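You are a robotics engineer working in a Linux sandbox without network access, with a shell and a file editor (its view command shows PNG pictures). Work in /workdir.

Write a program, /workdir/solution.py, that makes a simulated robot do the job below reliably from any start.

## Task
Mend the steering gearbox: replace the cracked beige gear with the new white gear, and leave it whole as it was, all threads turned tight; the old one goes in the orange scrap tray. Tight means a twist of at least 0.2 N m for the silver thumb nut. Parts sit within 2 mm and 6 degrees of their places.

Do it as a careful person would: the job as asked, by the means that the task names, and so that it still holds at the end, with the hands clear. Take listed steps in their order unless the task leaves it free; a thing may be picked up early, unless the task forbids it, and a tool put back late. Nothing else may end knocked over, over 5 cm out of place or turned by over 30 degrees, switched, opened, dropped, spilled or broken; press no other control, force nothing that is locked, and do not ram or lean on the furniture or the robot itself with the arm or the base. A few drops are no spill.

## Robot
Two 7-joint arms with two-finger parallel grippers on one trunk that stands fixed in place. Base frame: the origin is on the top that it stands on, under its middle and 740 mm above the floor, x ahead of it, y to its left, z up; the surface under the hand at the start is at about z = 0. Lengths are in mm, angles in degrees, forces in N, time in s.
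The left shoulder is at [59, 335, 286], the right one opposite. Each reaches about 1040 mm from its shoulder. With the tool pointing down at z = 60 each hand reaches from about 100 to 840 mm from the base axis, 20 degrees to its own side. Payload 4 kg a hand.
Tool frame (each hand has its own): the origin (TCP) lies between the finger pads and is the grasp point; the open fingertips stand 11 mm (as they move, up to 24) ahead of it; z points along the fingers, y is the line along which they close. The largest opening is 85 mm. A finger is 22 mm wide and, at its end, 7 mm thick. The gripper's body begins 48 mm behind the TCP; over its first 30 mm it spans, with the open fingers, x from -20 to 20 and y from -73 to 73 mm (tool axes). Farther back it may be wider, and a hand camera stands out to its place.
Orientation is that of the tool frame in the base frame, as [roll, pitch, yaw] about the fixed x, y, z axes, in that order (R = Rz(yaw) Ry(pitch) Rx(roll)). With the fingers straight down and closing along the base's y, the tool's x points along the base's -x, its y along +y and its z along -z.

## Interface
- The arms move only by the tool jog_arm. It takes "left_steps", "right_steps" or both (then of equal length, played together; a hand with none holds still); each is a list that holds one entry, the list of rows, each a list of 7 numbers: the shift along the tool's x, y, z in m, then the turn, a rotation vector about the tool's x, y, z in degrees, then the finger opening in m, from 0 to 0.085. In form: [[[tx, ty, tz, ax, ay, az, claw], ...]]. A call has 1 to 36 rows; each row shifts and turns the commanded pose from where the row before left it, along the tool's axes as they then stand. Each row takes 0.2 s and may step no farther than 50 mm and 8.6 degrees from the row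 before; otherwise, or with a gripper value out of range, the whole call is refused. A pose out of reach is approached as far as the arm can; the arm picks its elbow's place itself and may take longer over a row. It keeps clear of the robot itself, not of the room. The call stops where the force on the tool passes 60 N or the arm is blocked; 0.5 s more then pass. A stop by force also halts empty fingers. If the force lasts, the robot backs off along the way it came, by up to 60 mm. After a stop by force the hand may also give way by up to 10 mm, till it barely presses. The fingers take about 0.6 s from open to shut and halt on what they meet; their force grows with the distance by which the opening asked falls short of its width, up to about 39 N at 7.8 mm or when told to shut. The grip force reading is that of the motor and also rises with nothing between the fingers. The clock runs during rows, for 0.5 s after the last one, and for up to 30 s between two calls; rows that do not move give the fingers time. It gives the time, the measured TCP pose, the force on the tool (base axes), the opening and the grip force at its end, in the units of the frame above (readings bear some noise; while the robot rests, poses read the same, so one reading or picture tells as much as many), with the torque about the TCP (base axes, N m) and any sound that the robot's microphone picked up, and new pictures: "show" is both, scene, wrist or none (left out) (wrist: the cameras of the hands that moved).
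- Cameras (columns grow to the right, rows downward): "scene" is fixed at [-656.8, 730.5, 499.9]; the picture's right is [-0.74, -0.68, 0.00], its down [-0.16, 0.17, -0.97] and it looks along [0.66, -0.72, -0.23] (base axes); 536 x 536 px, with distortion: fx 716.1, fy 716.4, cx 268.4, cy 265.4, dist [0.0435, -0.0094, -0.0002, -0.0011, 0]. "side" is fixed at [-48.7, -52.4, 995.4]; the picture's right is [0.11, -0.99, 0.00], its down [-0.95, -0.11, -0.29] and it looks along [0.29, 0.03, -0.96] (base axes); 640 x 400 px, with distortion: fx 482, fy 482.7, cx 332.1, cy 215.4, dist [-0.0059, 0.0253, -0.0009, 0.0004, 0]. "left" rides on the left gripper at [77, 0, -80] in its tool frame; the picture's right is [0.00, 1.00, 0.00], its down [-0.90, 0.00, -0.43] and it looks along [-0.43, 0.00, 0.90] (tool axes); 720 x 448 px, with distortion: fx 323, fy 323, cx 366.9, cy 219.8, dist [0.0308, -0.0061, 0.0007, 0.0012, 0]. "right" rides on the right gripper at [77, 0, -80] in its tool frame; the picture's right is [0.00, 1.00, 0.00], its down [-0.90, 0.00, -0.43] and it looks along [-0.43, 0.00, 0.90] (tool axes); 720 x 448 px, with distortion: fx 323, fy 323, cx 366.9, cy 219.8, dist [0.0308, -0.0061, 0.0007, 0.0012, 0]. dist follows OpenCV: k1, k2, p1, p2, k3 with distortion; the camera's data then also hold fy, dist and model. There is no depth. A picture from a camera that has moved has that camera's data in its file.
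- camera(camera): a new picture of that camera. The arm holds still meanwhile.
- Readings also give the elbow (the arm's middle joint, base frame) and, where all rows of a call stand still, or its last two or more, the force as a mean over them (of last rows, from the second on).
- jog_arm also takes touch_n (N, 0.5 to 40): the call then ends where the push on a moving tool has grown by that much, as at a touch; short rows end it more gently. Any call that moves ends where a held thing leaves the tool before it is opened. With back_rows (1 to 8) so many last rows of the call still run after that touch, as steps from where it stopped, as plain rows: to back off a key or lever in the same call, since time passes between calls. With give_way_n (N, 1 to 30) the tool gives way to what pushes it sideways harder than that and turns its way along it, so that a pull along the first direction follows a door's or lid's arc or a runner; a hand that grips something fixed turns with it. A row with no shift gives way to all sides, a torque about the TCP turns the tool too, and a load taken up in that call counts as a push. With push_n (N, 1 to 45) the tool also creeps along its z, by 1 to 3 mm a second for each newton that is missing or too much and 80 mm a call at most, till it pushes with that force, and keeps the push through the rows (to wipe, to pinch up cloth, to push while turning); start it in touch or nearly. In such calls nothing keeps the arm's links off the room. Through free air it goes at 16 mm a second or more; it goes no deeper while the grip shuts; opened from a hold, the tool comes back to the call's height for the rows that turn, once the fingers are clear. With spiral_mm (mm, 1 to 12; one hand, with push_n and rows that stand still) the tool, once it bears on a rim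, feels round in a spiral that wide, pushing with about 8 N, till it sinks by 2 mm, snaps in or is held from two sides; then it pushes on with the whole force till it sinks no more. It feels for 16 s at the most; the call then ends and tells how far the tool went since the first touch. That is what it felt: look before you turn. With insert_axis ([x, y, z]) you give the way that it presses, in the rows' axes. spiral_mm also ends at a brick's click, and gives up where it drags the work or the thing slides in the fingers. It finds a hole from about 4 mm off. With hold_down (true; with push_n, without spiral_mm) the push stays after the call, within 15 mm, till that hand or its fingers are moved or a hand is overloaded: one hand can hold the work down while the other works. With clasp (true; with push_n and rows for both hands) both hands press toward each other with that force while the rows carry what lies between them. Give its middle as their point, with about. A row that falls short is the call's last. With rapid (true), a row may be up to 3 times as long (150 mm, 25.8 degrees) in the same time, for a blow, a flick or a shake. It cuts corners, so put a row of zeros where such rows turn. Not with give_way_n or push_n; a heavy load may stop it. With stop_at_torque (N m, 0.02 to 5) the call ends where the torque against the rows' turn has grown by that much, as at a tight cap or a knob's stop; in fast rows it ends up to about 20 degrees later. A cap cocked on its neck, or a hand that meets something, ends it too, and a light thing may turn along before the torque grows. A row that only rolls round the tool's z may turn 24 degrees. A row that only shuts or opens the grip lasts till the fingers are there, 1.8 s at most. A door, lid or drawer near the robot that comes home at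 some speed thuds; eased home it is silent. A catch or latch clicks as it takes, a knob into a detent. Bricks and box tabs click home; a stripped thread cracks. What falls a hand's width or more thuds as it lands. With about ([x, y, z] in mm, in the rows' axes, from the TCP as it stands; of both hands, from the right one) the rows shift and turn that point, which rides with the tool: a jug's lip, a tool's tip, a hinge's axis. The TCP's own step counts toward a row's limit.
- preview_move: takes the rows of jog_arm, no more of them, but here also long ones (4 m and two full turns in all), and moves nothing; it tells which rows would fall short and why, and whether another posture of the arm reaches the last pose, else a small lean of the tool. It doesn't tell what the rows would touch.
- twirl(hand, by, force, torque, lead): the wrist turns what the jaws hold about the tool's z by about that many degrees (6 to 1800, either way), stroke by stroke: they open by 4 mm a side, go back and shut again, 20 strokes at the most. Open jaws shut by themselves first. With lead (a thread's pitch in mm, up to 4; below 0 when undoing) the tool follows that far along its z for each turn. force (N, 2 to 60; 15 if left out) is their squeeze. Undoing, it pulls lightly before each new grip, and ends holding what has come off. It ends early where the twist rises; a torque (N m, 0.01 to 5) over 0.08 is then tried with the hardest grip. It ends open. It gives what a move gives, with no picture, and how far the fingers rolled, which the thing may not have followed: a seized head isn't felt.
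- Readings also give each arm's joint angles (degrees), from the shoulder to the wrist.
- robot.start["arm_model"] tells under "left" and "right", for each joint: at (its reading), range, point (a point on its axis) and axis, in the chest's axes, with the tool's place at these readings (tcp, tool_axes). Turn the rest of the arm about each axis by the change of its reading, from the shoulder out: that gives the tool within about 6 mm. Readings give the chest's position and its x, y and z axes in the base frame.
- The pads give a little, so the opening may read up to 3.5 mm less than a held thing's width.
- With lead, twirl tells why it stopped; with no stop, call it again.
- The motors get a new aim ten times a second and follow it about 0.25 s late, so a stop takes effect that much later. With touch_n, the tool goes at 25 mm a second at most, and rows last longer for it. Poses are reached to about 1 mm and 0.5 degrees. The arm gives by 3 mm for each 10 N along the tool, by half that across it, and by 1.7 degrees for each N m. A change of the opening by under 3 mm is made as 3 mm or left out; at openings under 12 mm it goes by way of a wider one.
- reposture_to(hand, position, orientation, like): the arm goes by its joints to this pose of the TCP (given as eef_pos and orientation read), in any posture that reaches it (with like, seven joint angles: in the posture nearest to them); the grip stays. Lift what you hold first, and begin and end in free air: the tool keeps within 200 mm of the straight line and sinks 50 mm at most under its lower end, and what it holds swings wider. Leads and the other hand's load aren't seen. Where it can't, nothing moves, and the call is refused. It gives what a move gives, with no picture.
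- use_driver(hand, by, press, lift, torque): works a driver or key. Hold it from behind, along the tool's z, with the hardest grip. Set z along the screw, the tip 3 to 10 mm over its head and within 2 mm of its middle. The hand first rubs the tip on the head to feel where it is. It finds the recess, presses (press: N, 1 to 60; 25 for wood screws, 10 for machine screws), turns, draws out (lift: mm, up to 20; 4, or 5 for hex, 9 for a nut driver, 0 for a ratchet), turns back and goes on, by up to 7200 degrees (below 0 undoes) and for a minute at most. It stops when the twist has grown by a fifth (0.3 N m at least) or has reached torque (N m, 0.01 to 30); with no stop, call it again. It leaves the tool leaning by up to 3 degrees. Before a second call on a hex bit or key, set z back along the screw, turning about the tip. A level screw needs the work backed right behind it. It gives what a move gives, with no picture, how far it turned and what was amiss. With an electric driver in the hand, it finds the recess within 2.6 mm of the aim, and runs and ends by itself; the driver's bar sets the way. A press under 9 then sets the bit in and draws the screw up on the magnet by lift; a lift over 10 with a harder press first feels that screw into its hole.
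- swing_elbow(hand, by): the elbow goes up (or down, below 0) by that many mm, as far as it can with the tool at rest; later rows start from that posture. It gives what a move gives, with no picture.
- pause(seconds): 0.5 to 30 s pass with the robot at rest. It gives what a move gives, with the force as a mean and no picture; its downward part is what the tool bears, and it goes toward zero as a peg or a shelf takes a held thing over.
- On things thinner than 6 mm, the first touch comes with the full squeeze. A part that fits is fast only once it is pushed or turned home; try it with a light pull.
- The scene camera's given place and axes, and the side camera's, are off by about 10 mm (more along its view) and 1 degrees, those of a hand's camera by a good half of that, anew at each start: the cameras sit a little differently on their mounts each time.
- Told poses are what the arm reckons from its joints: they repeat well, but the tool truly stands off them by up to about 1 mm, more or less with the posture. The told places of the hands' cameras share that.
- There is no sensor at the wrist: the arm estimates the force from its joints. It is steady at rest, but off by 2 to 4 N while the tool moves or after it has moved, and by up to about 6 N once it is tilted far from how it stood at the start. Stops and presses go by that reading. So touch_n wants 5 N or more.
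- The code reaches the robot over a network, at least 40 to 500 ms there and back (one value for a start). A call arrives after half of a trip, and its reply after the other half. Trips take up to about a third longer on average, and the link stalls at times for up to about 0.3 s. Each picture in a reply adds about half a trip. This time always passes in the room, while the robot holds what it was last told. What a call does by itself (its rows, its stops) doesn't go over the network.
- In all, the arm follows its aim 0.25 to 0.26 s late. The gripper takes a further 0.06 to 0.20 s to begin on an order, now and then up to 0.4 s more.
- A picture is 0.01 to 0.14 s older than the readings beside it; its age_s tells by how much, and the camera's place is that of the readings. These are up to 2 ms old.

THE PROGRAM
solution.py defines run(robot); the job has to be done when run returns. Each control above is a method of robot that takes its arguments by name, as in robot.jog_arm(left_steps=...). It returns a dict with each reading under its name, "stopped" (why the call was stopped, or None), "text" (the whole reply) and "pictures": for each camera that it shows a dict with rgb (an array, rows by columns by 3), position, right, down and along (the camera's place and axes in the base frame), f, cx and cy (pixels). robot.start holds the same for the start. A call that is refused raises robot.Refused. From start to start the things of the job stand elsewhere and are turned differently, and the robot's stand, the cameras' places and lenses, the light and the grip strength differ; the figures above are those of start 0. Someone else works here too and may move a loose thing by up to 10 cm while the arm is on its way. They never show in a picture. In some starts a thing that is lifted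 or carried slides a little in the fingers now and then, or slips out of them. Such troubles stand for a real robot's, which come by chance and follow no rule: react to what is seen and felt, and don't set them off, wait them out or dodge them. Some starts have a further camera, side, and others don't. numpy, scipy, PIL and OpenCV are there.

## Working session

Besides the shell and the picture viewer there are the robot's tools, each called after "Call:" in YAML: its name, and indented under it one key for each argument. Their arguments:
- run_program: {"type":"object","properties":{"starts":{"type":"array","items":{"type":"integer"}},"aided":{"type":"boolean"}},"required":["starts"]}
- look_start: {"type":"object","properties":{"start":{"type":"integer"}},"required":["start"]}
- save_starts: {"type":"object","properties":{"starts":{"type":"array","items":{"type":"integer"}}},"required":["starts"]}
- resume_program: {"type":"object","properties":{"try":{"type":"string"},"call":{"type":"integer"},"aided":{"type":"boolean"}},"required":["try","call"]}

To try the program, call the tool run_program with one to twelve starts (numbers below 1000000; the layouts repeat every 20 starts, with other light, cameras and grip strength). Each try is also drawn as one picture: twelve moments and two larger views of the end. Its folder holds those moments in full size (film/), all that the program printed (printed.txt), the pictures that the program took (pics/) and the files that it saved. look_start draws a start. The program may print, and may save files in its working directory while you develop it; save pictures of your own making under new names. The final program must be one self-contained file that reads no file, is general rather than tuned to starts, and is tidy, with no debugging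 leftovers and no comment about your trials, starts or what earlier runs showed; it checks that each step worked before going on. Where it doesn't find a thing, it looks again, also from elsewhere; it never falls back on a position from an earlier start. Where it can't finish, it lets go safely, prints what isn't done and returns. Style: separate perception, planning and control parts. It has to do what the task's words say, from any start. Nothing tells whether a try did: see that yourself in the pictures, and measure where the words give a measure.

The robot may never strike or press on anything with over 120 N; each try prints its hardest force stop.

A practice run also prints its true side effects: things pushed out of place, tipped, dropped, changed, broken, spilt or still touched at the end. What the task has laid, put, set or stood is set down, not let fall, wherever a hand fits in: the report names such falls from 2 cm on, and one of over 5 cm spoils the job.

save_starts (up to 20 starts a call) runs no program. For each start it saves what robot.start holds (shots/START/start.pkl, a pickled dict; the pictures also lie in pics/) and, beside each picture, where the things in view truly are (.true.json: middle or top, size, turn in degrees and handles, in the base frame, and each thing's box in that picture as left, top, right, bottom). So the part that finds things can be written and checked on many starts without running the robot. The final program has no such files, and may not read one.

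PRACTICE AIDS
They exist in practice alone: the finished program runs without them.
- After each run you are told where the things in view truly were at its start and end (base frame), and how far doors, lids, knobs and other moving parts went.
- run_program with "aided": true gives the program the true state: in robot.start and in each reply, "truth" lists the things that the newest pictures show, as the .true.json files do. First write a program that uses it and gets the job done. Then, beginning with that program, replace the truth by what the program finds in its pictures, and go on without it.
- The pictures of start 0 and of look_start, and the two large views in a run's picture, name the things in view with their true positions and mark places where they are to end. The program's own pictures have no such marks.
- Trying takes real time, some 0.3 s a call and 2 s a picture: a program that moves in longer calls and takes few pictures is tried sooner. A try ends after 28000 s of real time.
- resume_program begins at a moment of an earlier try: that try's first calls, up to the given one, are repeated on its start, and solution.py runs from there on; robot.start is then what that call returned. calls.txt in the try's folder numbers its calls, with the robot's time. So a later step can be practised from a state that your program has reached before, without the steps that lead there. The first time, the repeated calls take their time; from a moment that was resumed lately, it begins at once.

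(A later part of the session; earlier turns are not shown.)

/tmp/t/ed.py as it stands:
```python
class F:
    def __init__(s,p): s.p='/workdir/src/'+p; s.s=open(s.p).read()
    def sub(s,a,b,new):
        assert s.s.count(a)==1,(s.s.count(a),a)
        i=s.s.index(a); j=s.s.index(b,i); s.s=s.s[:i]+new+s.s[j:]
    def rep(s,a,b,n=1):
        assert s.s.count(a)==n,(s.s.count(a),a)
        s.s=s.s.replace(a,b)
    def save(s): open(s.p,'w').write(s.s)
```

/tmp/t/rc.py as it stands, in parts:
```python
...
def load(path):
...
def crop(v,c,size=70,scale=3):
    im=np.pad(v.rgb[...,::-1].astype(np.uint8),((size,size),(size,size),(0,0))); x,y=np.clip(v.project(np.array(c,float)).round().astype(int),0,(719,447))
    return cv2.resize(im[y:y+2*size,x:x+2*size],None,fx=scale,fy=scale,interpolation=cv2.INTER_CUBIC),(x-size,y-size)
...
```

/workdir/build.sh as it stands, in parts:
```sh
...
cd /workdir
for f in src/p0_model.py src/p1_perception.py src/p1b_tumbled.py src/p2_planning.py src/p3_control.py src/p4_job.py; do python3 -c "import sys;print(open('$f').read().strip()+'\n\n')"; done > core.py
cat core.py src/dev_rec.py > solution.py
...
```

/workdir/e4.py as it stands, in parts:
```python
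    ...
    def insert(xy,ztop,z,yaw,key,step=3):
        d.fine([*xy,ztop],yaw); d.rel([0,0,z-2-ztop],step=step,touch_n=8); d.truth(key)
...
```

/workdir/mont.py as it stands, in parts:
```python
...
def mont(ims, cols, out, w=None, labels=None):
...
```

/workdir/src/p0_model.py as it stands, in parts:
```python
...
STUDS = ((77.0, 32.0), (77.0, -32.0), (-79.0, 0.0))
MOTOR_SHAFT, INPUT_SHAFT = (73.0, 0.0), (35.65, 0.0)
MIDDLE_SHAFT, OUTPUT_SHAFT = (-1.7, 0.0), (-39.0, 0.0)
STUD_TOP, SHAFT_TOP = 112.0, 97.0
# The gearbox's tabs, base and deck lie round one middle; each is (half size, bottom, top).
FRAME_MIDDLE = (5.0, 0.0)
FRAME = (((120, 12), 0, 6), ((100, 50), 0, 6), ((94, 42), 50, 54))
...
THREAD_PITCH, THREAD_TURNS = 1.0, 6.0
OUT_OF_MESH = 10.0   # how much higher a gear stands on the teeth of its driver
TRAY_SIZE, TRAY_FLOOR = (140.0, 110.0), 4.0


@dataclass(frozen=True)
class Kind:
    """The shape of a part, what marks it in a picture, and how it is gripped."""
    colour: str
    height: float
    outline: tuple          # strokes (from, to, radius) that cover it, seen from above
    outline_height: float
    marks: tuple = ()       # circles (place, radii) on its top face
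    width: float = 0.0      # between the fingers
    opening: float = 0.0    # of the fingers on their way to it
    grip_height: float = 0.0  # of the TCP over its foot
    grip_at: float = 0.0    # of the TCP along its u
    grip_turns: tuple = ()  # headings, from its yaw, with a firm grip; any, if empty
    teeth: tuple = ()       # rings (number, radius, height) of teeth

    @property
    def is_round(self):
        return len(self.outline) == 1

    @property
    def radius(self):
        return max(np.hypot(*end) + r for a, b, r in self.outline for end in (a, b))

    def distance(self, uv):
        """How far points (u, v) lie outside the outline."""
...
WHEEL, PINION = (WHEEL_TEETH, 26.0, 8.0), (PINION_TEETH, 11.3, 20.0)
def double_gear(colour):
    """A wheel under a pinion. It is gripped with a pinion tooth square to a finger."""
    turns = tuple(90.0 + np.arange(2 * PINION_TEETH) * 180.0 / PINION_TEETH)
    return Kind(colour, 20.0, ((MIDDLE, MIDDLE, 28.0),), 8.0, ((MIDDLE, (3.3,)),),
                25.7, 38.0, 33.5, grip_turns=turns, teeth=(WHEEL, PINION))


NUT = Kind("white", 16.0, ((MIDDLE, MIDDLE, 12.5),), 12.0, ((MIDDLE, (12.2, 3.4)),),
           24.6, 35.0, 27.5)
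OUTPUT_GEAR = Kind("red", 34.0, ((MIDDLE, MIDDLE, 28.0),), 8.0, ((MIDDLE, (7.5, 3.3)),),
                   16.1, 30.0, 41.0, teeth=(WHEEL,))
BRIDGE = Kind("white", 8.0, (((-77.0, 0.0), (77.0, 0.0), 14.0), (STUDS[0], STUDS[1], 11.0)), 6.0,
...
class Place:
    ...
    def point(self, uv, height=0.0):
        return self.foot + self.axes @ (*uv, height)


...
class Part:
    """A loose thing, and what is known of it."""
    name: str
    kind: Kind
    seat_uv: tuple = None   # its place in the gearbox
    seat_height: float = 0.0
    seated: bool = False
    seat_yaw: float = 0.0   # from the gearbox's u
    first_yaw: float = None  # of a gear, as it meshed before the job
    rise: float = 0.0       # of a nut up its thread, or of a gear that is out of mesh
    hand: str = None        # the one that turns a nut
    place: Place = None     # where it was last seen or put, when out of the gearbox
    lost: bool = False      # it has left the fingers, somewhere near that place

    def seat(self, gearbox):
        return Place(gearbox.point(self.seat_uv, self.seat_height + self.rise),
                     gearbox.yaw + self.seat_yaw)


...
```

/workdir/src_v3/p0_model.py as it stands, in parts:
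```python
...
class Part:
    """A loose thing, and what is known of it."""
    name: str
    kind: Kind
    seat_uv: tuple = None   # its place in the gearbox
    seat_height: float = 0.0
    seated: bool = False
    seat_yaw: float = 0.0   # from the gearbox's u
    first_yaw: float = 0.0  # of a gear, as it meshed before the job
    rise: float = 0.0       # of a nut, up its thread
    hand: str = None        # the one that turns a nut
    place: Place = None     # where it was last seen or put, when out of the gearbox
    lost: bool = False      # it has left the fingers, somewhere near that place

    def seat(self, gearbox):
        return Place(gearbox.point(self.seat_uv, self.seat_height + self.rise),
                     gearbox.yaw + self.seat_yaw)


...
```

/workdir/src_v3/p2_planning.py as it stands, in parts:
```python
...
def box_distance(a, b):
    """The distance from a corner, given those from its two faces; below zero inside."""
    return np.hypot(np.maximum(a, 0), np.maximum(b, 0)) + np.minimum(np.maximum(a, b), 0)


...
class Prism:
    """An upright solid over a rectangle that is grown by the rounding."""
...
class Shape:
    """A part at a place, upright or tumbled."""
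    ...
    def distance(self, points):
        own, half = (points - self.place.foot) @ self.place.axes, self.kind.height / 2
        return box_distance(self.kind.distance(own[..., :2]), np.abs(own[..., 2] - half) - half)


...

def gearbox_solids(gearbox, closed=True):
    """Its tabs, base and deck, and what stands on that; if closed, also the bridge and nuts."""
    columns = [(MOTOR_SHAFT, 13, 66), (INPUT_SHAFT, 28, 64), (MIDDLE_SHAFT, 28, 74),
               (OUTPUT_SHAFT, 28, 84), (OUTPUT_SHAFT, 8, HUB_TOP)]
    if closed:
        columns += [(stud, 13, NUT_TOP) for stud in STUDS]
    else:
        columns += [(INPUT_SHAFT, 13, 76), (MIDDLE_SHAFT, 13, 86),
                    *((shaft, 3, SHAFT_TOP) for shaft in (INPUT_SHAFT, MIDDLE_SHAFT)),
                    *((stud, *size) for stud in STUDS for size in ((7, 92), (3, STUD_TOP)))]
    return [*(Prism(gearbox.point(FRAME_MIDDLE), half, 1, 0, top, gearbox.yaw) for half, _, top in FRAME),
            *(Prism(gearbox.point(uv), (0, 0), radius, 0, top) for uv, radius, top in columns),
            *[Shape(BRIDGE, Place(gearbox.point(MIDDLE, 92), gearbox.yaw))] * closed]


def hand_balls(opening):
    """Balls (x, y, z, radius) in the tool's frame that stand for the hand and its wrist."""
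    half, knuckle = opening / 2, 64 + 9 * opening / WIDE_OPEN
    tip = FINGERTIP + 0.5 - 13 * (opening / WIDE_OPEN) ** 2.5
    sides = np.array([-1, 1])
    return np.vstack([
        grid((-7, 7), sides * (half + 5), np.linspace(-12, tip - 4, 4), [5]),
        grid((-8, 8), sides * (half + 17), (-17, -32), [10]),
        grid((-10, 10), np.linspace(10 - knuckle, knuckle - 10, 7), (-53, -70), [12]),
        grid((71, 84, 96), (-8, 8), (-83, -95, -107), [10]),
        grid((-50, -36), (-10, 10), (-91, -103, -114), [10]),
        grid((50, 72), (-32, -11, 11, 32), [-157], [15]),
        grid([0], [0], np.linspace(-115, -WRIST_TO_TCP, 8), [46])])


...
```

View /workdir/v/b.png

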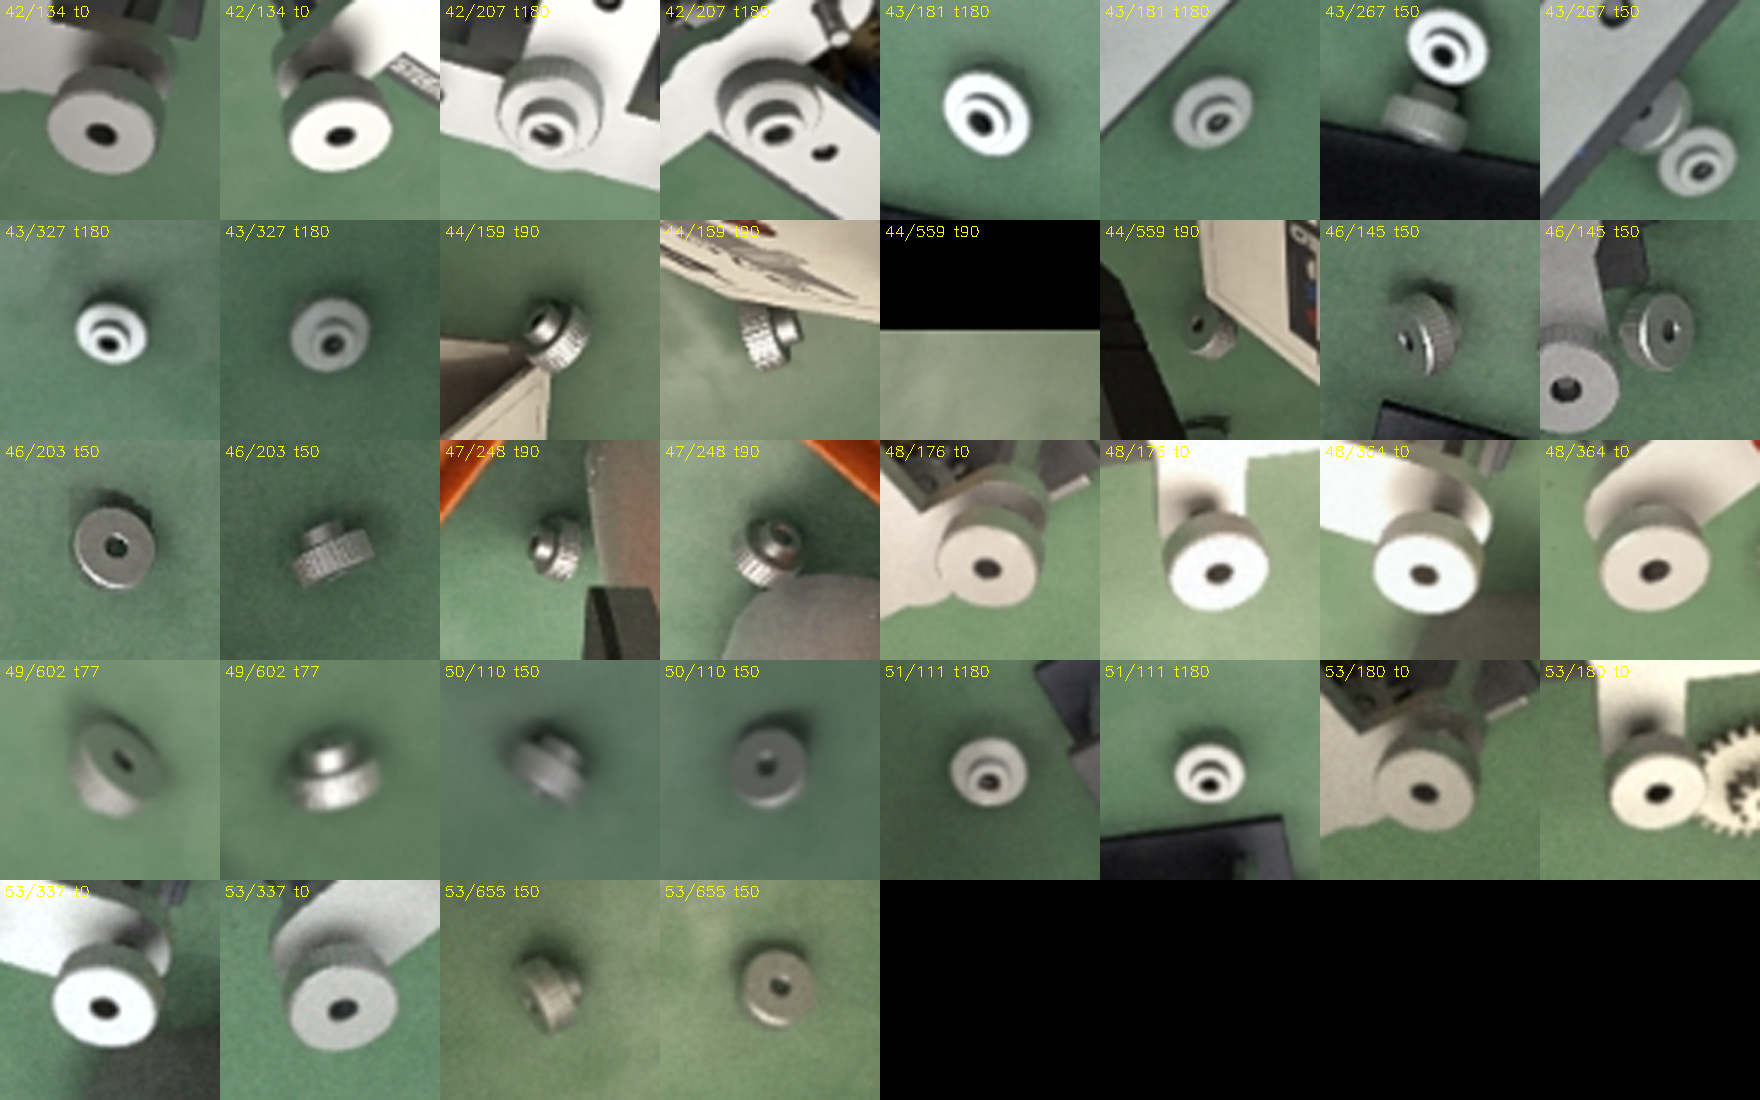

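View /workdir/v/a.png

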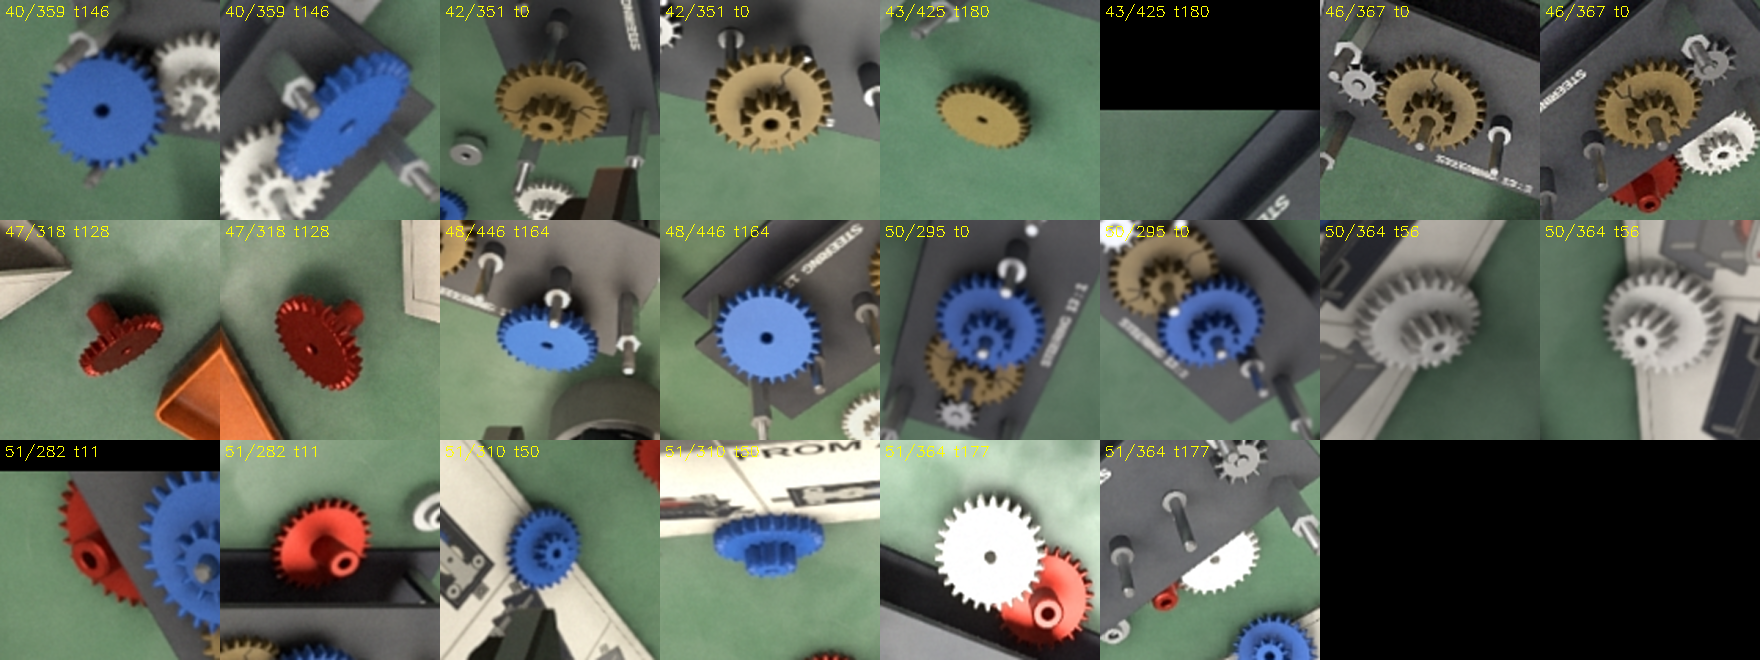

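```bash
cd /workdir && rm -rf src_v4 && cp -r src src_v4 && cat > /tmp/t/e2.py <<'E'
import sys; sys.path.insert(0,'/tmp/t')
from ed import F
f=F('p0_model.py')
f.rep("OUT_OF_MESH = 10.0   # how much higher a gear stands on the teeth of its driver\n","")
f.rep("of a nut up its thread, or of a gear that is out of mesh","of a nut, up its thread")
f.rep('''    teeth: tuple = ()       # rings (number, radius, height) of teeth
''','''    teeth: tuple = ()       # rings (number, radius, height) of teeth
    discs: tuple = ()       # (radius, bottom, top) that a round part is made of, widest first
''')
f.rep('''        return len(self.outline) == 1
''','''        return bool(self.discs)
''')
f.rep('''grip_turns=turns, teeth=(WHEEL, PINION))''','''grip_turns=turns, teeth=(WHEEL, PINION),
                discs=((28.0, 0.0, 8.0), (13.0, 8.0, 20.0)))''')
f.rep('''           24.6, 35.0, 27.5)''','''           24.6, 35.0, 27.5, discs=((12.3, 7.0, 16.0), (6.5, 0.0, 7.0)))''')
f.rep('''16.1, 30.0, 41.0, teeth=(WHEEL,))''','''16.1, 30.0, 41.0, teeth=(WHEEL,), discs=((28.0, 0.0, 8.0), (8.0, 8.0, 34.0)))''')
f.rep("STUD_TOP, SHAFT_TOP = 112.0, 97.0\n","STUD_TOP, SHAFT_TOP, BORE = 112.0, 97.0, 3.3\n")
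f.save()
f=F('p2_planning.py')
f.sub('''        own, half = (points - self.place.foot)''','''

@dataclass
class Rod''','''        kind, own = self.kind, (points - self.place.foot) @ self.place.axes
        flat, z = kind.distance(own[..., :2]) + kind.radius, own[..., 2]
        return np.min([box_distance(flat - radius, np.maximum(bottom - z, z - top))
                       for radius, bottom, top in kind.discs or [(kind.radius, 0, kind.height)]], axis=0)
''')
f.sub('def gearbox_solids(','def hand_balls(','''def gearbox_solids(gearbox, parts):
    """Its tabs, base and deck, the pins and pillars on them, and those of the parts that are seated."""
    columns = [(MOTOR_SHAFT, 13, 66), *((shaft, 3, SHAFT_TOP) for shaft in (INPUT_SHAFT, MIDDLE_SHAFT, OUTPUT_SHAFT)),
               *((stud, *size) for stud in STUDS for size in ((7, 92), (3, STUD_TOP)))]
    return [*(Prism(gearbox.point(FRAME_MIDDLE), half, 1, *heights, gearbox.yaw) for half, *heights in FRAME),
            *(Prism(gearbox.point(uv), (0, 0), radius, 0, top) for uv, radius, top in columns),
            *(Shape(part.kind, part.seat(gearbox)) for part in parts if part.seated)]


''')
f.save()
E
python3 /tmp/t/e2.py && python3 - <<'E'
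import cv2,sys
sys.path.insert(0,'/workdir'); sys.path.insert(0,'/tmp/t')
from mont import mont
import rc
d=rc.load('/workdir/runs/018_start51/round364.pkl'); d2=rc.load('/workdir/runs/018_start42/round351.pkl')
ims=[rc.crop(v,dd['box'].point((0,0),50),150,2)[0] for dd in (d,d2) for v in dd['V'][:4]]
mont(ims,4,'/workdir/v/a.png',450)
E
```

```text
(no output)
```

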